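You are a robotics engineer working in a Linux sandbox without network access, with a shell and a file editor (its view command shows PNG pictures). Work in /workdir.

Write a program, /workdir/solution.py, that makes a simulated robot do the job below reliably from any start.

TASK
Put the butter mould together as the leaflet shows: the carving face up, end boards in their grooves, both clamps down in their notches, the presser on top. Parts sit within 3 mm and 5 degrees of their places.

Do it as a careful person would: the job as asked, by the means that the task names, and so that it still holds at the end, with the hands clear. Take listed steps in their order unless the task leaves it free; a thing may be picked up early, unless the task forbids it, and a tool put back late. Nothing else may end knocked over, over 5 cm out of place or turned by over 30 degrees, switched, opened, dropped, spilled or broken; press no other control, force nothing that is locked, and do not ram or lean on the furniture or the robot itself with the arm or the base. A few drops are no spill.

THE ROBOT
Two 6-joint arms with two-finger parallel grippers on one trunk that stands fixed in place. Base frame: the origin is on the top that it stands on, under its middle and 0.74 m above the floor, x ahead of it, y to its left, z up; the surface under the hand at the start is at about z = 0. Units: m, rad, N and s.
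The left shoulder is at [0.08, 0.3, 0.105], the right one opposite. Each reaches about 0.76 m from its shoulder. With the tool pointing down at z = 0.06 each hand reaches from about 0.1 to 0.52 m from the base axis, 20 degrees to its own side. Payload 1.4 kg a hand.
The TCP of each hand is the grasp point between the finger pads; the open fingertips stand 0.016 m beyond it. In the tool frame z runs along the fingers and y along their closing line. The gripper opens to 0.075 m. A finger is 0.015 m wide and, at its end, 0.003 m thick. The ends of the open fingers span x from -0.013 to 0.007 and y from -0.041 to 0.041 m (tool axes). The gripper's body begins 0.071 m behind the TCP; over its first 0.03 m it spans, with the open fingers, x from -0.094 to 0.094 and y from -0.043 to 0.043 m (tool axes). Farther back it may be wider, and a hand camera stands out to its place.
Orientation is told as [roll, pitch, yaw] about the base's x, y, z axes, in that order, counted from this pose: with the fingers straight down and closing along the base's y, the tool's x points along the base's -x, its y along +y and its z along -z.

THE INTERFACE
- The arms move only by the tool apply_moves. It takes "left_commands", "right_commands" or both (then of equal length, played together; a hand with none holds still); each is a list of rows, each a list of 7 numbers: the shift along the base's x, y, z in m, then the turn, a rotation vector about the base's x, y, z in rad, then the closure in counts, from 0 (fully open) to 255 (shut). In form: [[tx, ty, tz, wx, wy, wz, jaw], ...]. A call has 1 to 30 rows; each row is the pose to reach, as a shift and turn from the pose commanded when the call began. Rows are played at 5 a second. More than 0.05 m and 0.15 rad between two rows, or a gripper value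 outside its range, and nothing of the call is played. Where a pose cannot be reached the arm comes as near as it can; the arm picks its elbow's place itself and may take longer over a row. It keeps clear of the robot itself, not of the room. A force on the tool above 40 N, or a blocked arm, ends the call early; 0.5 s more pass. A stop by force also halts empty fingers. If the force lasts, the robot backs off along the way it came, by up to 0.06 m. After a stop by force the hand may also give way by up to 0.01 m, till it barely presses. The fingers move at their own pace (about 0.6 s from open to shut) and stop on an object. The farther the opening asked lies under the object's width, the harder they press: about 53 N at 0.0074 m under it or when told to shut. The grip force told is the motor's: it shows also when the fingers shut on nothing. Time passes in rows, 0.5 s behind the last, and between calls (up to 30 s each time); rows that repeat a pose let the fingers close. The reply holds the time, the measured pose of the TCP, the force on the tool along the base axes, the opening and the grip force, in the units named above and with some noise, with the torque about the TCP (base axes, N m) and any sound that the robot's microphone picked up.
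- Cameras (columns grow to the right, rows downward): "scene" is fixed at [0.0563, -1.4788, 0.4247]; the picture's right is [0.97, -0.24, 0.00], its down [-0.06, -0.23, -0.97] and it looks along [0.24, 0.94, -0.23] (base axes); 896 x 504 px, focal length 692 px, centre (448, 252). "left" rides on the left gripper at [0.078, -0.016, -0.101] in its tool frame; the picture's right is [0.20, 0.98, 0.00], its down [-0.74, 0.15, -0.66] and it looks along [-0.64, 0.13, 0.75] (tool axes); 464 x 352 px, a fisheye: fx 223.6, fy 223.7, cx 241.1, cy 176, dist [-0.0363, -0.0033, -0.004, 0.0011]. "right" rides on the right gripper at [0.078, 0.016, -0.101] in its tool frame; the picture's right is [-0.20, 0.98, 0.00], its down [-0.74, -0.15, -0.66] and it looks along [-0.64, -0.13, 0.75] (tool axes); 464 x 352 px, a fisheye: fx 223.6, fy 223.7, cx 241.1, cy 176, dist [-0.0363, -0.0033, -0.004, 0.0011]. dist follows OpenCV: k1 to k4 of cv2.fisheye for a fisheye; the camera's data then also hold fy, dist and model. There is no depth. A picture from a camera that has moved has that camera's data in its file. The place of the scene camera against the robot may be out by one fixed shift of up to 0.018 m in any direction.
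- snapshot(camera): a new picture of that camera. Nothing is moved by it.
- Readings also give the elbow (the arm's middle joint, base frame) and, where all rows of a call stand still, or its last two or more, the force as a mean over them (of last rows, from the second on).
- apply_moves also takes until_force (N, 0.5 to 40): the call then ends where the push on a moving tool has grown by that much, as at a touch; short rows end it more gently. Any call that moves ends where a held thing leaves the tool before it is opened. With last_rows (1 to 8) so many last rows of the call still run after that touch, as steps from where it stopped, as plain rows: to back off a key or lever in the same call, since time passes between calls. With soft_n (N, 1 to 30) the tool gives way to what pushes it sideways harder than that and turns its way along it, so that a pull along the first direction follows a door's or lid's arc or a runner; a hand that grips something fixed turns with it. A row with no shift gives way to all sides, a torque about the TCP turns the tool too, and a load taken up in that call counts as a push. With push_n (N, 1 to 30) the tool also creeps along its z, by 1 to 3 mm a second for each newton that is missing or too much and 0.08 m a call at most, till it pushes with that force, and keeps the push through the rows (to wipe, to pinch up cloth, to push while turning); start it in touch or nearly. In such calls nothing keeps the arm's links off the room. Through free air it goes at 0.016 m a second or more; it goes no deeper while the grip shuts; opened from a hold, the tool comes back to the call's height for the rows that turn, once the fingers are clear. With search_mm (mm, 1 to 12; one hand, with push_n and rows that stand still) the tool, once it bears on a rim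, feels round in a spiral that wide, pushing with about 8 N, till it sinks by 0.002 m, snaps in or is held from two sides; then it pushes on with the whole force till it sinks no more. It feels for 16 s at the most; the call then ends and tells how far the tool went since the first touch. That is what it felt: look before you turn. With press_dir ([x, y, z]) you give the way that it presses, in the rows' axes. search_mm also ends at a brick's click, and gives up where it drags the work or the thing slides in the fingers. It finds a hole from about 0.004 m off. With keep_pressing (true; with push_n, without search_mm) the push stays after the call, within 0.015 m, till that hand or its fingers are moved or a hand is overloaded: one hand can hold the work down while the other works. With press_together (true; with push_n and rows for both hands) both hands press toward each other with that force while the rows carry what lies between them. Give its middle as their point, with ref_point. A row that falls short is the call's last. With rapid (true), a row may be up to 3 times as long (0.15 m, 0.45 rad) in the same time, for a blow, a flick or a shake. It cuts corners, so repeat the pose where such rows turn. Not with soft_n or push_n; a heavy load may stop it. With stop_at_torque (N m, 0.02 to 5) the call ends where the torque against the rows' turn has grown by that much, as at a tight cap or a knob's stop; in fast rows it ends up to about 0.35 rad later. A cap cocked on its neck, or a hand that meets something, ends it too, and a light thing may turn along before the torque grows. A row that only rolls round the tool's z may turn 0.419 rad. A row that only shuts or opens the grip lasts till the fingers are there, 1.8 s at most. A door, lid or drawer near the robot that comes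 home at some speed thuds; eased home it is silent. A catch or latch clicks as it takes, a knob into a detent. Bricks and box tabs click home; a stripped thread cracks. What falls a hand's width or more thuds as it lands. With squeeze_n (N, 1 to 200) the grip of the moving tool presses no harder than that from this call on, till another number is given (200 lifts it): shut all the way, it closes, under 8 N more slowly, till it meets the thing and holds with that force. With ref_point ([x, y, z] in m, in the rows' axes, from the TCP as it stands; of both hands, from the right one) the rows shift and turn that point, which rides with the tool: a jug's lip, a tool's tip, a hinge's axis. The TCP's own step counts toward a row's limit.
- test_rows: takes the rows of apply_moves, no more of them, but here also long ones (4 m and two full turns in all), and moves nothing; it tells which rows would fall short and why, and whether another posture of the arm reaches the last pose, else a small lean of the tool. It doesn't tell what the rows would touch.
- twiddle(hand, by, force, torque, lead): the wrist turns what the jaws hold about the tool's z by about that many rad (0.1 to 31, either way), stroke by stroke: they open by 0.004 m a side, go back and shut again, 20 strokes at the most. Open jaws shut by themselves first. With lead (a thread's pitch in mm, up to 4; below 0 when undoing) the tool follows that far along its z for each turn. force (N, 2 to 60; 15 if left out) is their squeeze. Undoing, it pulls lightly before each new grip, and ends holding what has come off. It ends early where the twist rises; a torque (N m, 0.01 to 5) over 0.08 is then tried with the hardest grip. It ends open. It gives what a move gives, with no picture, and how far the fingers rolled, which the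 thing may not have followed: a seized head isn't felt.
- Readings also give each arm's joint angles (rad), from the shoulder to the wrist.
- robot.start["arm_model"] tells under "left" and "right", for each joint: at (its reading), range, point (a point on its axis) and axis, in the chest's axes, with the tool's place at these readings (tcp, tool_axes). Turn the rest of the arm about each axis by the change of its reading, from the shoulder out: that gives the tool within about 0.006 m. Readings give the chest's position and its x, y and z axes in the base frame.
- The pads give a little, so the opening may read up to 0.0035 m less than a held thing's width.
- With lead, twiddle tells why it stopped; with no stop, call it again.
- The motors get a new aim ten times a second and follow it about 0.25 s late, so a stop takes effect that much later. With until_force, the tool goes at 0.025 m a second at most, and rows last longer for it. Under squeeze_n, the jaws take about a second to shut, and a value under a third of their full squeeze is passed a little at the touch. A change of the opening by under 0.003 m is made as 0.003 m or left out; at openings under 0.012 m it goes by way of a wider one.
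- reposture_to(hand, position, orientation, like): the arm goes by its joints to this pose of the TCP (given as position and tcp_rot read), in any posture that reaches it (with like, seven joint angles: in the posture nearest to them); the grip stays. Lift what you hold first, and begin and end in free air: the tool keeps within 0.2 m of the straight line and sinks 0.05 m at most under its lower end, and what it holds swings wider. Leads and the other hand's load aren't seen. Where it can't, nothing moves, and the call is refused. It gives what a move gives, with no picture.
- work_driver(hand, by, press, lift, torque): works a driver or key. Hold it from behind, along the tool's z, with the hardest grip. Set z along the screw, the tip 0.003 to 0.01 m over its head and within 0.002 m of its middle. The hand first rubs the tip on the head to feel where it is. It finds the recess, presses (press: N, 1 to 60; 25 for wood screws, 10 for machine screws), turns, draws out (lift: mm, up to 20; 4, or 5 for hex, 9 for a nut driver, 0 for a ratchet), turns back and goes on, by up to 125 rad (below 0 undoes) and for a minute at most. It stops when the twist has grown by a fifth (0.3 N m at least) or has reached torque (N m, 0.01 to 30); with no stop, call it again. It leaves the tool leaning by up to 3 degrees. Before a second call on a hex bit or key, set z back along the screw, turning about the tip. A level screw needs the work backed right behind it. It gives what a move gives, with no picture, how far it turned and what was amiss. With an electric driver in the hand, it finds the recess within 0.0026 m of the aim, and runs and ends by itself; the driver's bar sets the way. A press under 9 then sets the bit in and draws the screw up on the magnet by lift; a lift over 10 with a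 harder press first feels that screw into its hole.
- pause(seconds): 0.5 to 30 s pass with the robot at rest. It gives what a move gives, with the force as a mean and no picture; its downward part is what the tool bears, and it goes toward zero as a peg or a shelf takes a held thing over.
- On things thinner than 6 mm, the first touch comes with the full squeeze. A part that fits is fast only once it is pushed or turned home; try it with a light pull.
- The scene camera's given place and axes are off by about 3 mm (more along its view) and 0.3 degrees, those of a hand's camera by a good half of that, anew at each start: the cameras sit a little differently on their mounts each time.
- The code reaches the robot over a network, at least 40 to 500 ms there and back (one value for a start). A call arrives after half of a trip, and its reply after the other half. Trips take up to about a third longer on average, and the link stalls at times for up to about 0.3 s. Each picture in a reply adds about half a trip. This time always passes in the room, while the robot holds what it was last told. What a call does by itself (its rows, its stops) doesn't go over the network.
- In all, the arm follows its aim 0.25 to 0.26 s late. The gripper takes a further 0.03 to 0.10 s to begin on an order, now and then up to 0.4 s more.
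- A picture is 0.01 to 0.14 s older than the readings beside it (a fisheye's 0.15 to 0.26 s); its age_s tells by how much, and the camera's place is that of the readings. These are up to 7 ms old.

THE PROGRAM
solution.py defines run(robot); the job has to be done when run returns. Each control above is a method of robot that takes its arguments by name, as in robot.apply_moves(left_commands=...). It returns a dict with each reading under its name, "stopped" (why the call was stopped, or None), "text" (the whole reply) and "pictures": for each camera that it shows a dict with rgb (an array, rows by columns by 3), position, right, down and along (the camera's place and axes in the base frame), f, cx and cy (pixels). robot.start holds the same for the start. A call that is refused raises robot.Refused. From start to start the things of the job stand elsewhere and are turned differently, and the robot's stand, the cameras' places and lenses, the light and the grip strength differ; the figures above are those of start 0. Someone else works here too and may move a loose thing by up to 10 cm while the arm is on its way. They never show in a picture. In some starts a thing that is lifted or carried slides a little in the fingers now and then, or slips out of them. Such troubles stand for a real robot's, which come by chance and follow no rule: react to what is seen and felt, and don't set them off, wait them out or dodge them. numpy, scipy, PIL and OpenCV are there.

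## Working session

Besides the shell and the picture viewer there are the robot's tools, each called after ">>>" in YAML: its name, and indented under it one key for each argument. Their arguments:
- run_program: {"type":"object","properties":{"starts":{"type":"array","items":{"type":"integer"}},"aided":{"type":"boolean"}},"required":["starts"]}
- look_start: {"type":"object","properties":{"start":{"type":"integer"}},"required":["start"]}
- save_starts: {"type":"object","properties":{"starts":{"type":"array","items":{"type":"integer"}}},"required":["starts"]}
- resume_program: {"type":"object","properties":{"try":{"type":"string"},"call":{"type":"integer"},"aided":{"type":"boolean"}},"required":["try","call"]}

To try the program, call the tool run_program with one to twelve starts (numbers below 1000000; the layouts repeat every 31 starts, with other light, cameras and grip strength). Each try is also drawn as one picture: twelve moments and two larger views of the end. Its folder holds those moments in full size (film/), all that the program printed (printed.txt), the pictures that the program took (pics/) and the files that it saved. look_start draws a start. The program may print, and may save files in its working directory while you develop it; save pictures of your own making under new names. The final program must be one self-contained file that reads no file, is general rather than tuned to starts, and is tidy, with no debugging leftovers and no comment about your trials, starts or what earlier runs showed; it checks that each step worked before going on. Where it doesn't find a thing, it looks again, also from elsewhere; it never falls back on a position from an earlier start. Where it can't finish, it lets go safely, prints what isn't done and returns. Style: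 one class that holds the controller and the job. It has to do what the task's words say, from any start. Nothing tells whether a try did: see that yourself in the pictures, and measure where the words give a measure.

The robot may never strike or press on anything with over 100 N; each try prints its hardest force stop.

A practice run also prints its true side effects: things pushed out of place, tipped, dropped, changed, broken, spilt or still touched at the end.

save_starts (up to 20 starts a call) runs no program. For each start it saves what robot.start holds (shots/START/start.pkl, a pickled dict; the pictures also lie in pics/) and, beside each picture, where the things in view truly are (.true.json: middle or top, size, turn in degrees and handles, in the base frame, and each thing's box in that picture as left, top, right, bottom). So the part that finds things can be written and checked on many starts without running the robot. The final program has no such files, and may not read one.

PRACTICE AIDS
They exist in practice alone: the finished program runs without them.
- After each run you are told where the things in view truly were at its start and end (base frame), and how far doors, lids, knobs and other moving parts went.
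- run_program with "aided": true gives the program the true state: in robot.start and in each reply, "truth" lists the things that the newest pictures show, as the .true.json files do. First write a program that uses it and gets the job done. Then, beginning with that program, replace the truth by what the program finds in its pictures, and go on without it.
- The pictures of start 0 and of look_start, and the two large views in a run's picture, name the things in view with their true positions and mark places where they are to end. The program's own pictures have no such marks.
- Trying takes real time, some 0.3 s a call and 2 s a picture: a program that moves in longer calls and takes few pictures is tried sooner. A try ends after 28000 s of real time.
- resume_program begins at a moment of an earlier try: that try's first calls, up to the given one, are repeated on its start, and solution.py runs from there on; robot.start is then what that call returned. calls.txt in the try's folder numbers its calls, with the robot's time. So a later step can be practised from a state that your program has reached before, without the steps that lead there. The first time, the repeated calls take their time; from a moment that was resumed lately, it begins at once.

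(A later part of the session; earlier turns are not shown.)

```bash
cd /workdir && sed -n 900,1280p solution.py
```

```text
        things = [(t.T, SHAPES[t.kind].boxes) for t in self.things if t.seen and t not in without and not self.holder(t)]
        radii = np.broadcast_to(radii, centres.shape[:-1])
        gap = np.minimum(centres[..., 2] - radii - floor, 0.05)
        for T, boxes in [(np.eye(4), box[None]) for box in fixtures] + [self.scenery] + things:
            bounds = np.stack([boxes[..., 0].min(0), boxes[..., 1].max(0)], -1)[None]
            near = box_gaps(centres, T, bounds) - radii < gap
            gap[near] = np.minimum(gap[near], box_gaps(centres[near], T, boxes) - radii[near])
        return gap.min(-1)

    def gaps(self, hand, q):
        """The clearance of an arm on its travels, at each of some joint readings."""
        centres, radii = self.balls(hand, q)
        others, sizes = self.balls(OTHER[hand], self.arms[OTHER[hand]].q)
        between_arms = (cdist(centres.reshape(-1, 3), others) - sizes).min(1).reshape(len(q), -1) - radii
        return np.minimum(self.room(centres[:, :-10], radii[:-10], floor=TRAVEL_HEIGHT - 0.045), between_arms.min(1))

    def ascent(self, hand, q):
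        """Joint readings on the way straight up from q to travelling height; the tool leans where the arm runs out of reach."""
        T = raised(self.tool(hand, q), np.arange(0, 0.2, 0.015))[:, None]
        leans = np.linspace(0, 0.9, 31)
        leaned = pose(turn=np.outer(leans, (np.sin(q[0]), -np.cos(q[0]), 0))) @ T
        leaned[..., :3, 3] = T[..., :3, 3]
        ways = self.solve(hand, leaned)
        way = ways[np.arange(len(ways)), np.argmax(np.minimum(margin(ways), 0.03) - 0.01 * leans, 1)]
        way[0] = q
        centres, radii = self.balls(hand, way)
        lowest = (centres[..., 2] - radii)[:, :-10].min(1)
        return list(way[:np.argmax(np.minimum(lowest, TRAVEL_HEIGHT)) + 1])

    def route(self, hand, start, goal):
        """Waypoints, if any are needed, of a clear way between two sets of joint readings."""
        levers = np.array([0.35, 0.35, 0.3, 0.25, 0.2, 0.12])
        nodes, known = np.array([start, goal]), {}
        ends = self.gaps(hand, nodes)

        def clear(i, j, wanted):
            if (i, j) not in known:
                q = np.linspace(nodes[i], nodes[j], int(norm((nodes[i] - nodes[j]) * levers) / 0.015) + 2)
                asked = np.minimum(wanted, (ends[:, None] - 0.003 + 0.15 * norm((q - nodes[:2, None]) * levers)).min(0))
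                known[i, j] = (self.gaps(hand, q) >= asked).all()
            return known[i, j]

        if clear(0, 1, 0.03):
            return []
        for wanted, spread in product((0.03, 0.01), (0.12, 0.25, 0.5)):
            t = self.rng.uniform(-0.3, 1.3, (500, 1)).clip(0, 1)
            q = start * (1 - t) + goal * t + spread * self.rng.normal(size=(500, 6)) * (0.4, 1, 1, 1, 0.4, 0.2)
            q = q[margin(q) > 0.05]
            nodes, known = np.r_[nodes[:2], q[self.gaps(hand, q) > wanted + 0.005][:100] if len(q) else q], {}
            length = norm((nodes[:, None] - nodes) * levers)
            total = length[0, 2:, None] + length[2:, 2:] + length[2:, 1]
            for i, j in np.transpose(np.unravel_index(np.argsort(total, None), total.shape)) + 2:
                if len(known) < 300 and clear(0, i, wanted) and clear(j, 1, wanted) and clear(i, j, wanted):
                    return [nodes[i], nodes[j]]
        raise RuntimeError(f"there is no clear way for the {hand} arm")

    def travel(self, hand, goal):
        """Lifts a hand to travelling height and takes it to joint readings up there."""
        arm = self.arms[hand]
        rise = self.ascent(hand, arm.goal)
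        if arm.astray:
            self.play(hand, rise)
            self.take_over(hand)
            rise = rise[-1:]
        way = [*rise, rise[-1], *self.route(hand, rise[-1], goal), goal, goal]
        arm.bias = np.zeros(6)
        self.play(hand, way)

    def park(self, hand):
        """Draws a hand back, high and to its own side."""
        rest = np.array([0.6 * SIGN[hand], -0.5, 1.9, 1.1, np.pi / 2, 0.0])
        if np.abs(self.arms[hand].goal - rest).max() > 0.01:
            self.travel(hand, rest)

    def approach(self, hand, thing, target):
        """Brings the tool down to the pose that target() gives, looking at a thing from high up and again from there."""
        for turn in range(4):
            way = self.ascent(hand, self.solve(hand, target()))[::-1]
            if turn and self.off(hand, self.tool(hand, way[0])) < 0.03:
                self.play(hand, way + way[-1:])
                return self.look(hand, thing)
            self.travel(hand, way[0])
            self.look(hand, thing)
        raise RuntimeError(f"the {hand} hand does not get over the {thing.kind}")

    # ---- seeing

    def snap(self, hand):
        """A picture of a hand's camera, with what is needed to measure in it."""
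        arm = self.arms[hand]
        pic = self.robot.snapshot(camera=hand)["pictures"][hand]
        C, mask = self.tool(hand) @ self.mount(hand), view_mask(pic, self.mount(hand), arm.width)
        centres, radii = hand_balls(OTHER[hand], self.arms[OTHER[hand]].width)
        for P, radius in zip(apply(inv(C) @ self.tool(OTHER[hand]), centres), radii + 0.007):
            if P[2] > 0.03:
                cv2.circle(mask, np.round(project(pic, P)).astype(int).tolist(), round(pic["f"] * radius / norm(P)), 0, -1)
        return dict(hand=hand, pic=pic, image=pic["rgb"].astype(np.float32), mask=mask, C=C)

    def screens(self, view, without=()):
        """The things that are known, as bodies that hide others in a picture."""
        arm = self.arms[view["hand"]]
        return [dict(kind=t.kind, T=arm.grasp if t is arm.held else t.T, held=t is arm.held, hides=True)
                for t in self.things if t.seen and not t.lost and t not in without]

    def camera_freedom(self, hand, C, mark, T):
        """One-sigma twists by which a camera may be off against a landmark at T."""
        spread = np.diag(np.r_[[0.001] * 3, [0.004] * 3] ** 2)
        if len(self.stations):
            x, y, yaw = self.stations[mark.station or 0]
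            sighting = SimpleNamespace(q=self.arms[hand].q, camera=inv(flat(x, y, 0, yaw)) @ C, station=mark.station or 0)
            J = self.slopes(hand, [sighting])[1][0]
            J[:, 2 * len(ARM_ERRORS):] *= mark.station is not None
            spread += J @ self.doubt @ J.T
        else:
            spread += np.diag(np.r_[[0.015] * 3, [0.05] * 3] ** 2)
        if mark.touched:
            moved = freedom(*FLAT, inv(C) @ T)
            spread += moved @ moved.T
        return np.linalg.cholesky(spread)

    def fit_camera(self, view, mark, T, parts):
        """Fits the camera to a landmark at T and to parts that stand firm on it."""
        hand = view["hand"]
        C = inv(self.arms[hand].fix) @ self.tool(hand) @ self.mount(hand)
        free = self.camera_freedom(hand, C, mark, T)
        slack = freedom(*(IN_SEAT if mark is self.base else IN_HOLDER))
        bodies = [dict(kind=mark.kind, T=T)] + [dict(kind=t.kind, T=T @ t.place, free=slack) for t in parts]
        result = fit(dict(view, C=C), bodies + self.screens(view, [mark] + parts), free)
        return result and dict(result, spread=free @ result["cov"][:6, :6] @ free.T)

    def locate(self, view, mark):
        """Places the camera against a landmark and calibrates by that; True if it matched, None if too little of it shows."""
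        hand, arm, parts, odd = view["hand"], self.arms[view["hand"]], self.firm_on(mark), []
        while True:
            result = self.fit_camera(view, mark, mark.T, parts)
            if result is None:
                return None
            match, cover = result["match"][:len(parts) + 1], result["cover"][:len(parts) + 1]
            worst = np.argmin(np.where(cover > 8, match, 1))
            if worst == 0 or match[worst] > 0.6 or cover[worst] <= 8:
                break
            odd.append(parts.pop(worst - 1))
        if cover.sum() < 20 or match @ cover < 0.73 * cover.sum():
            return False if cover.sum() > 30 else None
        for t, T in zip(parts, result["T"][1:]):
            t.T, t.seen = T, True
        if mark.touched or norm(result["u"][:6]) > 5:
            mark.station, mark.touched = len(self.stations), False
            self.stations = np.r_[self.stations, [(*mark.T[:2, 3], yaw_of(mark.T))]]
        floor = freedom([0.0003] * 3, [0.1] * 3, inv(self.mount(hand)))
        seen, weight = inv(mark.T) @ result["C"], inv(np.linalg.cholesky(4 * result["spread"] + floor @ floor.T))
        self.sightings.append(SimpleNamespace(hand=hand, q=arm.q, camera=seen, station=mark.station, weight=weight))
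        self.calibrate()
        view["C"] = mark.T @ seen
        arm.fix = view["C"] @ inv(self.tool(hand) @ self.mount(hand)) @ arm.fix
        self.carry()
        for t in odd:
            if not (mark is self.base and LOCKS.get(t.kind) in [part.kind for part in parts]):
                self.check(view, t)
        return True

    def refit(self, view, thing, T, slacks, frame=np.eye(4), spin=0.0):
        """Fits one part, starting from T; a wider slack counts only where it fits clearly better."""
        best = SimpleNamespace(T=T, match=0.0, cover=0.0, score=-np.inf, slack=None, rivalled=False)
        for slack in slacks:
            body = dict(kind=thing.kind, T=T, free=np.c_[freedom(*slack, frame), freedom((0, 0, 0), (0, 0, spin))])
            result = fit(view, [body] + self.screens(view, [thing]), tries=150, rivals=5)
            if result is not None:
                gain, match, cover = result["score"] - best.score, result["match"][0], result["cover"][0]
                if best.slack is None or gain > 2.5 and match > (0.72 if gain > 6 else np.clip(best.match + 0.15, 0.72, 0.85)):
                    best = SimpleNamespace(T=result["T"][0], match=match, cover=cover, score=result["score"], slack=slack, rivalled=False)
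                else:
                    best.rivalled = gain > 2.5
        return best

    def check(self, view, thing):
        """Measures a standing part; True if it matched. One that should show well and does not is lost."""
        found = self.refit(view, thing, thing.T, (AT_REST, LOOSE))
        if thing.kind == "end" and thing.place is None:
            turned = self.refit(view, thing, max(thing.T @ about_middle("end", LOOKALIKES["end"]), key=lambda T: T[2, 2]), [LOOSE])
            found = turned if turned.score > found.score + 3 else found
        evidence = found.cover / (1 if thing.place is None else 1.7)
        faint = SHAPES[thing.kind].colour == "dark" and not found.rivalled
        if found.match > (0.6 if faint else 0.7) and (found.cover if found.slack is AT_REST else evidence) > 6:
            self.rest(thing, self.face_up(view, thing, found.T))
            return True
        if found.match < 0.5 and evidence > 15:
            self.lose(thing)
        return False

    def face_up(self, view, thing, T):
        """The pose of a part, turned over if it is the plate and the face that shows belies it."""
        if thing.kind != "plate":
            return T
        shape, P = SHAPES["plate"], inv(view["C"]) @ T
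        eye = inv(P)[:3, 3] - shape.middle
        if abs(eye[2]) < 0.5 * norm(eye):
            return T
        x, y = np.meshgrid(np.linspace(0.032, 0.048, 12), np.linspace(-0.009, 0.009, 12))
        spreads = []
        for end in (1, -1):
            patch = np.stack([end * x, y, np.full(x.shape, shape.size[2] * (eye[2] > 0))], -1)
            uv = project(view["pic"], apply(P, patch)).astype(np.float32)
            if cv2.remap(view["mask"], uv, None, cv2.INTER_NEAREST).all():
                light = np.log(cv2.remap(view["image"], uv, None, cv2.INTER_LINEAR).sum(-1) + 10)
                spreads.append((light - light.mean(1, keepdims=True)).std())
        if spreads and (np.mean(spreads) > 0.035) != (eye[2] > 0):
            return T @ about_middle("plate", (np.pi, 0, 0))
        return T

    def check_grasp(self, view):
        """Measures where the held part sits in the fingers, in which it may have slid."""
        hand, arm = view["hand"], self.arms[view["hand"]]
        skin = apply(self.in_hand(hand), SHAPES[arm.held.kind].skin)
        ahead = apply(inv(self.mount(hand)), skin[skin[:, 0] > 0.012])
        if len(ahead):
            before_fingers = cv2.dilate(silhouette(view["pic"], ahead), np.ones((15, 15), np.uint8))
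            view = dict(view, mask=view["mask"] | before_fingers & lens_mask(view["pic"]))
        pads = inv(self.mount(hand) @ arm.anchor) @ pose((0, 0, FINGERTIP - arm.grip.depth / 2))
        found = self.refit(view, arm.held, view["C"] @ arm.anchor, (IN_HAND, SLID), pads, PARTS[arm.held.kind].spin)
        if found.match > 0.6:
            arm.grasp = inv(view["C"]) @ found.T
        if found.slack is SLID:
            arm.anchor = arm.grasp
        self.carry()

    def look(self, hand, thing):
        """Measures a thing, and what the hand holds, in a new picture."""
        arm, view, self.busy = self.arms[hand], self.snap(hand), hand
        if arm.held is not None:
            self.check_grasp(view)
        if self.holder(thing) == OTHER[hand]:
            found = self.refit(view, thing, thing.T, (AT_REST, LOOSE))
            if found.match < 0.7:
                raise RuntimeError(f"the {thing.kind} is not seen in the other hand")
            arm.fix = thing.T @ inv(found.T) @ arm.fix
        elif thing is not arm.held:
            mark = thing if thing.kind in LANDMARKS else thing.home
            located = mark is not None and self.locate(view, mark)
            hidden = located is None and arm.held is not None
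            if thing.lost or not (located or hidden if thing is mark else self.check(view, thing)):
                if thing.place is None or located or thing.failures:
                    self.lose(thing)
                else:
                    self.lose(mark)
                raise RuntimeError(f"the {thing.kind} is not where it was")

    # ---- finding things

    def viewpoint(self, hand, spot):
        """Joint readings, high over the table and unlike earlier ones, from which the camera sees the land around a spot best."""
        arm = self.arms[hand]
        land = np.array([(*(spot + step), 0) for step in product(np.linspace(-0.2, 0.2, 7), repeat=2) if np.hypot(*step) < 0.22])
        q = self.rng.uniform((-1.4, -0.8, 0.9, 0.3, 0.6, -1.9), (1.4, 0.9, 2.6, 1.35, 2.54, 1.9), (60000, 6))
        T = self.tool(hand, q)
        C = T @ self.mount(hand)
        fit_for = (T[:, 2, 3] > 0.2) & (np.abs(T[:, 0, 3] - 0.25) < 0.12) & (C[:, 2, 2] < -0.2)
        q, C = q[fit_for], C[fit_for]
        mask = view_mask(arm.lens, self.mount(hand), arm.width)
        local = apply(inv(C), land)
        uv = np.round(project(arm.lens, local)).astype(int).clip(0, np.array(mask.shape[::-1]) - 1)
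        grain = norm(local) ** 2 / C[:, 2, 3, None] / arm.lens["f"]
        score = (mask[uv[..., 1], uv[..., 0]] * np.minimum(1, 0.0015 / grain)).mean(1) - 0.02 * np.abs(q - arm.q).max(1)
        for earlier in self.lookouts[-8:]:
            score -= 0.2 * np.exp(-(norm(C[:, :3, 3] - earlier[:3]) / 0.1) ** 2 - (norm(spot - earlier[3:]) / 0.1) ** 2)
        best = np.argsort(-score)[:100]
        best = best[np.argmax(np.minimum(self.gaps(hand, q[best]), 0.035))]
        self.lookouts.append(np.r_[C[best, :3, 3], spot])
        return q[best]

    def discover_landmark(self, view, clue, mark, spot):
        """Looks for a lost landmark in a picture, with the parts in its holders or seats."""
        turns = flat(0, 0, 0, np.radians((0, 180) if mark is self.base else (0, 90, 180, 270)))
        guesses = [T @ turn for T in search(view, clue, mark.kind, spot, self.rng) for turn in turns] + [mark.T] * mark.seen
        parts, best, chosen = self.firm_on(mark), 25.0, None
        for T in guesses:
            result = self.fit_camera(view, mark, T, parts)
            if result and result["match"][0] > (0.55 if parts else 0.75) and result["score"] > max(best, 0.25 * result["cover"].sum()):
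                shown = (result["match"] > 0.7) & (result["cover"] > 8)
                if shown[1:].sum() >= len(parts) / 2 and tint(view, clue, SHAPES[mark.kind], inv(result["C"]) @ T).mean() > 0.1:
                    best, chosen = result["score"], T
        if chosen is not None:
            self.move(mark, chosen)
            if self.locate(view, mark):
                if mark.kind == "tray" and not mark.seen:
                    self.scenery = (mark.T, BESIDE_TRAY)
                mark.seen, mark.lost = True, False

    def discover_part(self, view, clue, thing, spot):
        """Looks for a lost part in a picture; the longer it has been sought, the less clearly it has to show."""
        shape, strict = SHAPES[thing.kind], max(1 - 0.1 * thing.sought, 0.5)
        turns = about_middle(thing.kind, np.array([(0, 0, 0), *LOOKALIKES.get(thing.kind, ())]))
        guesses = [T @ turn for T in search(view, clue, thing.kind, spot, self.rng) for turn in turns]
        fits = [self.refit(dict(view, mask=clue["mask"]), thing, T, [LOOSE]) for T in guesses + [thing.T] * thing.seen]
        for found in sorted(fits, key=lambda found: -found.score - 2 * abs(found.T[2, 2])):
            colour = tint(view, clue, shape, inv(view["C"]) @ found.T).mean()
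            room = self.room(apply(found.T, shape.skin), 0.0, [thing], fixtures=())
            doubt = 3 * max(norm(found.T[:2, 3] - self.last_spot(thing)) - 0.2, 0) + 0.4 * (colour < 0.15)
            needed = (strict + doubt) * max(10, 0.45 * found.cover)
            if found.match > 0.75 and found.score > needed and colour > -0.1 and -0.01 < room < 0.02:
                flip = about_middle(thing.kind, (np.pi * (thing.kind in ("end", "plate") and found.T[2, 2] < 0), 0, 0))
                thing.sought = 0
                return self.rest(thing, self.face_up(view, thing, found.T @ flip))
        thing.sought += thing.seen

    def last_spot(self, thing):
        """Where a thing was last seen; a part that was never seen is expected on the tray."""
        return (thing if thing.seen else self.all("tray")[0]).T[:2, 3]

    def missing(self):
        """The lost things that the job needs."""
        return [t for t in self.things if t.lost and (t.kind in PARTS or self.firm_on(t))]

    def survey(self, spot, hand=None):
        """Looks at the table around a spot from high up: with the hand asked for if the spot is not too far for it."""
        if hand is None or SIGN[hand] * spot[1] < -0.2:
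            hand = "left" if spot[1] > 0.05 else "right"
        self.park(OTHER[hand])
        if self.arms[hand].held is None:
            self.arms[hand].jaw = 0
        self.travel(hand, self.viewpoint(hand, np.array(spot)))
        self.study(self.snap(hand), spot)

    def study(self, view, spot):
        """Checks what is known around a spot in a picture, and seeks what is missing."""
        distance = {t.number: norm(t.T[:2, 3] - spot) for t in self.things}
        near = [t for t in self.things if t.seen and not t.lost and not self.holder(t) and distance[t.number] < 0.3]
        for mark in sorted((t for t in near if t.kind in LANDMARKS), key=lambda t: -distance[t.number]):
            if self.locate(view, mark) is False and distance[mark.number] < 0.15:
                self.lose(mark)
        for thing in near:
            if thing.kind not in LANDMARKS and thing.place is None and distance[thing.number] < 0.2:
                self.check(view, thing)
        for kind in (*LANDMARKS, "presser", "side", "plate", "clamp", "end"):
            for thing in self.missing():
                if thing.kind == kind and (kind in LANDMARKS or thing.seen or self.all("tray")[0].seen):
                    discover = self.discover_landmark if kind in LANDMARKS else self.discover_part
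                    discover(view, clues(view, self.screens(view)), thing, spot)

    def find(self):
        """Seeks the missing things where they were last seen, first with the hand at work, then all over the table; and so again."""
        for spread in (0.0, 0.04, 0.08):
            for thing in self.missing():
                for aside, hand in ((0.0, self.busy), (0.05, None)):
                    if thing.lost and (thing.seen or thing.kind not in LANDMARKS and self.all("tray")[0].seen):
                        self.survey(self.last_spot(thing) + aside * self.rng.normal(size=2), hand)
            for spot in OUTLOOKS:
                if self.missing():
                    self.survey(spot + spread * self.rng.normal(size=2))
        for thing in self.missing():
            print(f"The {thing.kind} is not found.")
            thing.failures += PATIENCE // 2

    # ---- choosing grips

    def gripping(self, thing):
        """The cost of each grip on a thing in itself; grips like those that have come to nothing cost more."""
        grips = GRIPS[thing.kind]
        return grips.cost + sum(0.15 * np.exp(-(apart(grips.tool, tool, 0.03 * np.eye(3)) / 0.02) ** 2) for tool in thing.tried)

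    def taking(self, hand, thing):
        """The cost of each grip on a thing, as it lies, for one hand; its neighbours get a wider berth than what it rests on."""
        grips = GRIPS[thing.kind]
        T = thing.T @ way_in(grips)
        cost = self.gripping(thing) + strain(self.solve(hand, T)).max(0)
        fair = cost < 1.5
        centres, radii = hand_balls(hand, grips.opening[fair])
        centres = apply(T[:, fair], centres)
        cost[fair] += 3 * cramp(self.room(centres, radii, [thing]).min(0))
        cost[fair] += 25 * np.maximum(0.0065 - self.room(centres[0], radii, [thing, thing.home], floor=-1.0, fixtures=()), 0)
        return np.where(fair, cost, np.inf)

    def lowering(self, hand, kind, T):
        """The cost for one hand of lowering a part till the tool is at poses T: for its joints, and for nearing the trunk."""
        centres, radii = hand_balls(hand, 0)
        trunk = box_gaps(apply(T, centres[radii > 0]), np.eye(4), FIXTURES[:1]) - radii[radii > 0]
        above = raised(T, PARTS[kind].entries[0] + 0.015)
        return np.maximum(strain(self.solve(hand, T)), strain(self.solve(hand, above))) + cramp(trunk.min(-1) + 0.008)

    def placing(self, hand, thing, seats, tools, width):
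        """The cost for one hand of bringing a part to each of some seats, with the tool at each of some poses in the part's frame."""
```

```bash
cd /workdir && sed -n 1280,1645p solution.py
```

```text
        """The cost for one hand of bringing a part to each of some seats, with the tool at each of some poses in the part's frame."""
        T = self.base.T @ seats[:, None] @ tools
        centres, radii = hand_balls(hand, width)
        return self.lowering(hand, thing.kind, T) + cramp(self.room(apply(T, centres), radii, [thing]))

    def seating(self, hand, thing, seats):
        """The cost of each grip for bringing a part to the best of some seats."""
        grips = GRIPS[thing.kind]
        cost = np.full(len(grips), np.inf)
        cost[grips.top] = self.placing(hand, thing, seats, grips.tool[grips.top], grips.width[grips.top]).min(0)
        return cost

    def receiving(self, giver, thing, tool, width, seats):
        """The cost of each grip by which the other hand may take a part from a hand that holds it with its tool at a pose."""
        grips = GRIPS[thing.kind]
        centres, radii = hand_balls(giver, width + np.array([0, PARTS[thing.kind].leave]))
        own, sizes = hand_balls(OTHER[giver], grips.opening[grips.top])
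        own = apply(way_in(grips[grips.top]), own)
        gap = (cdist(own.reshape(-1, 3), apply(tool, centres).reshape(-1, 3)) - np.tile(radii, 2)).min(1).reshape(own.shape[:-1]) - sizes
        cost = self.gripping(thing) + np.minimum(self.seating(OTHER[giver], thing, seats), np.where(grips.top, 0.6, np.inf))
        cost[grips.top] += cramp(gap.min((0, 2)) - 0.014)
        return np.where(grips.top, cost, np.inf)

    def choose(self, thing, seats):
        """The cheapest way to bring a part to one of some seats, at once or by way of the other hand: cost, hand and grip."""
        grips, ways = GRIPS[thing.kind], []
        take = {hand: self.taking(hand, thing) for hand in SIGN}
        for hand in SIGN:
            cost = take[hand] + self.seating(hand, thing, seats)
            ways.append((cost.min(), hand, grips[cost.argmin()]))
        if min(way[0] for way in ways) > 0.9:
            for hand in SIGN:
                for i in np.argsort(take[hand])[:30:2]:
                    onward = self.receiving(hand, thing, grips.tool[i], grips.width[i], seats).min()
                    ways.append((take[hand][i] + 0.9 + min(onward, 1 + 0.5 * (not grips.top[i])), hand, grips[i]))
        return min(ways, key=lambda way: way[0])

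    def open_seats(self, kind):
        """The seats of a kind of part that are still empty."""
        places = [t.place[:3, 3] for t in self.firm_on(self.base) if t.kind == kind]
        return [seat for seat in STEPS[kind] if all(norm(seat[0, :3, 3] - place) > 0.01 for place in places)]

    def unseated(self, kind):
        return [t for t in self.all(kind) if t not in self.firm_on(self.base)]

    # ---- taking hold and letting go

    def take(self, hand, thing, grip):
        """Grips a thing where it is seen just before."""
        def before(distance):
            return thing.T @ pose(grip.way * distance) @ grip.tool

        def regret():
            cost = np.minimum(self.taking(hand, thing), 10)
            return cost[GRIPS[thing.kind] == grip][0] - cost.min()

        def target():
            if thing in self.firm_on(self.base):
                raise RuntimeError(f"the {thing.kind} sits in its seat after all")
            then, now = strain(self.solve(hand, np.array([planned, thing.T])[:, None] @ way_in(grip))).max(1)
            if apart(planned, thing.T, SHAPES[thing.kind].corners) > 0.025 or now > max(then + 0.1, 0.35) or regret() > accepted:
                raise RuntimeError(f"the {thing.kind} lies otherwise than was thought")
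            return before(grip.depth + 0.015)

        arm, planned, accepted = self.arms[hand], thing.T, regret() + 0.15 * 3 ** thing.failures
        arm.jaw = 255 * (1 - grip.opening / FULL_OPEN)
        self.approach(hand, thing, target)
        back = target()
        thing.tried.append(grip.tool)
        self.settle(hand, before(grip.depth + 0.004), 0.002, 2)
        way = self.solve(hand, between(before(grip.depth + 0.004), before(0), 6))
        self.play(hand, self.shake(way, 6, 1.2, 1.2) + self.shake(way[-1], 6, 1.6) + [way[-1]])
        if self.off(hand, before(0)) > 0.005:
            self.play(hand, self.line(hand, back))
            raise RuntimeError(f"the fingers met something on their way to the {thing.kind}")
        self.play(hand, [way[-1]] * 4, 0)
        if abs(arm.width - grip.width + 0.001) > 0.004:
            self.play(hand, [way[-1]] * 3, grip.opening)
            self.play(hand, self.line(hand, back))
            raise RuntimeError(f"the fingers did not close on the {thing.kind}")
        # The pads square the part up and centre it; along them it stays where it was.
        slip = untwist(inv(before(0)) @ self.tool(hand)) * (1, 0, 1, 0, 1, 0)
        if self.holder(thing):
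            self.let_go(OTHER[hand])
        if thing.home is not None:
            thing.home.touched = True
        thing.home, thing.place, arm.held, arm.grip = None, None, thing, grip
        arm.grasp = arm.anchor = inv(grip.tool @ twist(slip) @ self.mount(hand))

    def let_go(self, hand):
        """Opens a hand and draws it away from its part."""
        arm = self.arms[hand]
        thing, grip = arm.held, arm.grip
        away = pose(thing.T[:3, :3] @ grip.way * (grip.depth + 0.018)) @ self.tool(hand)
        arm.held, arm.bias, thing.touched = None, np.zeros(6), True
        self.play(hand, [arm.q] * 3, grip.width + PARTS[thing.kind].leave)
        self.play(hand, self.line(hand, away) + [self.solve(hand, away)])

    def lift(self, hand):
        """Draws a part that was just gripped straight up, slowly, out of whatever holds it."""
        up = raised(self.tool(hand, self.arms[hand].goal), self.arms[hand].grip.depth * 0.4 + 0.015)
        self.play(hand, self.line(hand, up, 0.007))

    def hand_over(self, giver, grip):
        """Has the other hand take the held part by a grip, in the air between the arms."""
        taker, thing, count = OTHER[giver], self.arms[giver].held, 30000
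        T = pose(self.rng.uniform((0.22, -0.1, 0.2), (0.38, 0.1, 0.33), (count, 3)), Rotation.random(count, self.rng).as_rotvec())
        given, taken = self.solve(giver, T @ inv(self.in_hand(giver))), self.solve(taker, T[:, None] @ way_in(grip))
        gone = self.solve(giver, T @ pose(0.08 * self.arms[giver].grip.way) @ inv(self.in_hand(giver)))
        cost = strain(given) + strain(gone) + strain(taken).max(1)
        cost += 0.03 * (norm(given - self.arms[giver].q) + norm(taken[:, 0] - self.arms[taker].q))
        best = np.argsort(cost)[:100]
        (own, radii), (others, sizes) = self.balls(giver, given[best]), self.balls(taker, taken[best, 0])
        arms_apart = np.minimum((norm(own[:, -10:, None] - others[:, None]) - sizes).min((1, 2)) - radii[-1],
                                (norm(others[:, -10:, None] - own[:, None]) - radii).min((1, 2)) - sizes[-1])
        clear = np.min([arms_apart, self.gaps(giver, given[best]), self.gaps(giver, gone[best]),
                        self.room(others[:, :-10], sizes[:-10], floor=TRAVEL_HEIGHT - 0.04)], 0)
        cost = cost[best] + cramp(clear - 0.04)
        if cost.min() > 1.5:
            thing.tried.append(grip.tool)
            raise RuntimeError(f"the hands cannot meet at the {thing.kind}")
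        self.travel(giver, given[best[cost.argmin()]])
        self.look(giver, thing)
        self.take(taker, thing, grip)

    def lay_down(self, hand, seats):
        """Sets the held part on a free bit of table by the two boards: if it can be, upright and where a hand can bring it to a seat."""
        thing, count = self.arms[hand].held, 3000
        shape, grips = SHAPES[thing.kind], GRIPS[thing.kind]
        right, left = sorted(self.all(kind)[0].T[1, 3] for kind in ("rack", "tray"))
        x, y, yaw = self.rng.uniform((0.15, right - 0.1, -np.pi), (0.45, left + 0.1, np.pi), (count, 3)).T
        T = flat(x, y, 0, yaw) @ np.where(np.arange(count)[:, None, None] % 2, np.eye(4), CUBE[self.rng.integers(len(CUBE), size=count)])
        T = raised(T, -apply(T, shape.corners)[..., 2].min(1))
        q = self.solve(hand, raised(T, np.array([[0.0], [0.03]])) @ inv(self.in_hand(hand)))
        cost = strain(q).max(0) + 1.5 * (T[:, 2, 2] < 0.9)
        best = np.argsort(cost)[:300]
        centres, radii = self.balls(hand, q[0, best])
        cost = cost[best] + cramp(self.room(centres[:, :-10] + (0, 0, 0.02), radii[:-10], floor=-0.05) - 0.02)
        cost += cramp(self.room(centres[:, :-10] + (0, 0, 0.004), radii[:-10]))
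        top = grips.top & (grips.cost < 0.1)
        onward = [strain(self.solve(h, T[best, None] @ grips.tool[top])) + self.seating(h, thing, seats)[top] for h in SIGN]
        cost += np.min(onward, (0, 2)).clip(0, 1)
        T = T[best[cost.argmin()]]
        way = self.ascent(hand, self.solve(hand, raised(T, 0.015) @ inv(self.in_hand(hand))))[::-1]
        self.travel(hand, way[0])
        self.play(hand, way + way[-1:])
        self.look(hand, thing)
        down = self.line(hand, raised(T, -0.004) @ inv(self.in_hand(hand)), 0.002)
        self.play(hand, self.shake(np.array(down), len(down), 1.4, 1.4) + down[-1:])
        self.let_go(hand)

    # ---- the steps

    def base_room(self, T):
        """The clearance of the base's rim if it lay at these poses."""
        rim = SHAPES["base"].skin
        return self.room(apply(T, rim[rim[:, 2] < 0.003] + (0, 0, 0.003)), 0.0, [self.base], floor=-1.0)

    def base_spots(self):
        """Poses for the base, clear of other things, with the cost of bringing all parts there; the cheapest first."""
        x, y, yaw = np.array(list(product(np.arange(0.19, 0.32, 0.02), np.arange(-0.12, 0.2, 0.02), np.radians(np.arange(-90, 90, 15))))).T
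        spots = flat(x, y, 0, yaw)
        spots = np.r_[self.base.T[None], spots[self.base_room(spots) > 0.02]]
        total = np.where(np.arange(len(spots)), 0.1, 0.0)
        for kind, seats in STEPS.items():
            grips, things = GRIPS[kind], self.all(kind)
            table = np.full((len(things), len(seats), len(spots)), 1.5)
            for hand in SIGN:
                take = np.array([np.where(grips.top, self.taking(hand, t), np.inf) for t in things])
                some = np.argsort(take.min(0))[:60:2]
                some = some[take.min(0)[some] < 1]
                for j, seat in enumerate(seats * (len(some) > 0)):
                    put = self.lowering(hand, kind, spots[:, None, None] @ seat[:, None] @ grips.tool[some]).min(1)
                    table[:, j] = np.minimum(table[:, j], (take[:, None, some] + put).min(-1))
            total += np.minimum(np.trace(table), np.trace(table[::-1]))
        order = np.argsort(total)
        return spots[order], total[order]

    def bring_base(self):
        """Slides the base, with the fingertips in its slots, to where both hands can work on it."""
        base, grips, ways = self.base, GRIPS["base"], []
        take, least = {hand: self.taking(hand, base) for hand in SIGN}, min(0.01, self.base_room(base.T) - 0.001)
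        for spot, cost in zip(*self.base_spots()):
            if ways and cost > min(way[0] for way in ways):
                break
            if np.allclose(spot, base.T):
                ways.append((cost, None, None, None))
                break
            for goal, detour in product((spot, spot @ HALF_TURN), range(8)):
                middle = pose(self.rng.normal(size=3) * (0.03, 0.04, 0) * (detour > 0)) @ between(base.T, goal, 2)[0]
                middle = middle @ flat(0, 0, 0, self.rng.normal() * 0.4 * (detour > 0))
                path = np.r_[between(base.T, middle, 8), between(middle, goal, 8)]
                if abs(untwist(inv(base.T) @ goal)[5]) < 2.2 and self.base_room(path).min() > least:
                    for hand in SIGN:
                        grip_cost = take[hand] + strain(self.solve(hand, path[:, None] @ grips.tool)).max(0)
                        ways.append((cost + max(grip_cost.min() - 0.15, 0), hand, grips[grip_cost.argmin()], path))
                    break
        cost, hand, grip, path = min(ways, key=lambda way: way[0])
        if hand is not None:
            self.park(OTHER[hand])
            self.take(hand, base, grip)
            way = list(self.solve(hand, path @ grip.tool))
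            try:
                self.play(hand, way + self.shake(way[-1], 6) + way[-1:])
            finally:
                if self.holder(base):
                    self.let_go(hand)
                base.T = flat(*base.T[:2, 3], 0, yaw_of(base.T))
            self.look(hand, base)
        # A held part hides much of the base, so both empty hands take their bearings from it first.
        for hand in SIGN:
            self.survey(base.T[:2, 3], hand)
        self.base_spot = base.T

    def seat_pose(self, kind, seat):
        """Where a part is to go in the room; end boards and clamps go by where the sides truly stand."""
        sides = [inv(self.base.T) @ t.T for t in self.firm_on(self.base) if t.kind == "side"]
        if kind in ("end", "clamp") and len(sides) == 2:
            tops = [apply(S, [(seat[0, 3] * np.sign(S[0, 0]), 0, 0.068)])[0] for S in sides]
            across = (tops[0] - tops[1]) * np.sign((tops[0] - tops[1]) @ seat[:3, 0])
            seat = flat(*np.mean(tops, 0)[:2], seat[2, 3], np.arctan2(across[1], across[0]))
        return self.base.T @ seat

    def put(self, hand, seat):
        """Lowers the held part into a seat, lets go, and sees whether it sits there."""
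        arm = self.arms[hand]
        thing, part = arm.held, PARTS[arm.held.kind]

        def at(height, offer=(0, 0)):
            return raised(self.seat_pose(thing.kind, seat) @ pose((*offer, 0)), height) @ inv(self.in_hand(hand))

        def height():
            return (thing.T - self.seat_pose(thing.kind, seat))[2, 3]

        def line_up(height, offer):
            for within in (0.004, 0.004, 0.007):
                self.settle(hand, at(height, offer), 0.0008, 3)
                self.look(hand, self.base)
                if self.off(hand, at(height, offer)) < within:
                    return True
            return False

        def sink(start, end, rows, offer=(0, 0)):
            way = self.solve(hand, between(at(start, offer), at(end, offer), rows))
            self.base.touched = True
            self.play(hand, self.shake(way, rows, 1.4, 1.4) + self.shake(way[-1], 4, 1.4) + [way[-1]])
            return height()

        def enter(entry):
            for offer in takewhile(lambda offer: line_up(entry + part.hover, offer), OFFERS):
                if sink(entry + part.hover, max(entry - 0.008, -0.003), 10 + round(1000 * part.hover), offer) < entry - 0.003:
                    # Long guides are tried a second stretch before the part is pushed down them.
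                    if entry < 0.05 or sink(height(), entry - 0.022, 6, offer) < entry - 0.014:
                        return True
                arm.bias *= 0.5
            return False

        first = part.entries[0] + part.hover
        self.approach(hand, self.base, lambda: at(first + 0.011 + 3 * part.aside, (0, -part.aside)))
        self.play(hand, self.line(hand, at(first + 0.004, (0, -part.aside)), 0.005))
        if not all(enter(entry) for entry in part.entries):
            self.lay_down(hand, seat[None])
            raise RuntimeError(f"the {thing.kind} does not enter its seat")
        for press in (0.004, 0.004, 0.006, 0.008):
            sink(height(), -press, int(max(height(), 0) / 0.003) + 5)
            self.look(hand, self.base)
            if height() < 0.002 and self.off(hand, at(0)) < 0.004:
                break
        else:
            # Well within its guides, a part may be let go to settle by itself.
            if height() > max(part.entries[-1] - 0.005, 0.005) and not thing.failures:
                raise RuntimeError(f"the {thing.kind} does not go home")
        self.let_go(hand)
        thing.T, thing.home, self.base.touched = self.seat_pose(thing.kind, seat), self.base, True
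        self.look(hand, thing)
        if thing.place is None:
            raise RuntimeError(f"the {thing.kind} does not sit in its seat")

    def in_the_way(self, thing):
        """Whether a part lies on or against the base."""
        shadow = apply(thing.T, SHAPES[thing.kind].skin) * (1, 1, 0) + (0, 0, 0.005)
        return box_gaps(shadow, self.base.T, SHAPES["base"].boxes).min() < 0.005

    def fetch(self, kind):
        """Picks up the next part of a kind: rather one that lies in the way, is easy to take and is near its hand."""
        things, seats = self.unseated(kind), self.open_seats(kind)
        table = [[(*self.choose(thing, seat), thing, seat) for seat in seats] for thing in things]
        pairings = ([table[i][(i + k) % len(seats)] for i in range(len(seats))] for k in range(len(seats)))
        ways = min(pairings, key=lambda ways: sum(min(way[0], 5) for way in ways))
        ranks = [cost + 0.3 * t.failures - 3 * self.in_the_way(t) - (t.place is None) + 3 * norm(t.T[:2, 3] - (0.06, 0.3 * SIGN[hand]))
                 for cost, hand, _, t, _ in ways]
        cost, hand, grip, thing, seat = ways[np.argmin(ranks)]
        self.task = (thing, seat)
        if cost > 4:
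            self.lose(thing)
            raise RuntimeError(f"no hand can get at the {kind}")
        self.park(OTHER[hand])
        self.take(hand, thing, grip)
        self.lift(hand)

    def deliver(self, hand):
        """Brings the held part to its seat, or on to the other hand, or to where that one can fetch it."""
        arm, (thing, seat) = self.arms[hand], self.task
        self.park(OTHER[hand])
        cost = self.placing(hand, thing, seat, inv(self.in_hand(hand)), arm.width)[:, 0]
        if arm.grip.top and cost.min() < 0.8:
            return self.put(hand, seat[cost.argmin()])
        cost = self.receiving(hand, thing, inv(self.in_hand(hand)), arm.width, seat)
        if cost.min() < 1.2:
            return self.hand_over(hand, GRIPS[thing.kind][cost.argmin()])
        self.lay_down(hand, seat)
        thing.failures += 1

    def undone(self):
        """The kinds of part that are not all seated, in the leaflet's order."""
        return [kind for kind in STEPS if self.open_seats(kind)]

    def step(self):
        """Does the next thing that the state of the work asks for."""
        loaded = [hand for hand, arm in self.arms.items() if arm.held is not None]
        if self.missing():
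            self.find()
        elif loaded:
            self.deliver(loaded[0])
        elif not self.firm_on(self.base) and (self.base_spot is None or apart(self.base_spot, self.base.T, SHAPES["base"].corners) > 0.03):
            self.task = (self.base, None)
            self.bring_base()
        else:
            self.fetch(self.undone()[0])

    def work(self):
        """Works till the mould is together and is seen to be so, or till a part has failed too often."""
        for _ in range(10 * PATIENCE):
            if max(t.failures for t in self.things) >= PATIENCE:
                return
            try:
                if self.undone() or self.missing():
                    self.step()
                else:
                    self.survey(self.base.T[:2, 3])
                    if not self.undone() and not self.missing():
                        return
            except (RuntimeError, ValueError, self.robot.Refused) as trouble:
                print("Trying again, as", trouble)
                self.task[0].failures += 1

    def finish(self):
        """Sets down what is still held, draws both hands clear and tells how the job stands."""
        for hand, arm in self.arms.items():
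            for _ in range(3):
                try:
                    if arm.held is not None:
                        self.lay_down(hand, STEPS[arm.held.kind][0])
                    self.park(hand)
                except (RuntimeError, ValueError, self.robot.Refused) as trouble:
                    print("Trouble in clearing away:", trouble)
        print("Not done, not in place: " + ", ".join(self.undone()) if self.undone() else "The butter mould is together.")


def run(robot):
    job = ButterMould(robot)
    try:
        job.work()
    except Exception as error:
        print("Giving up, as", repr(error))
    job.finish()
```

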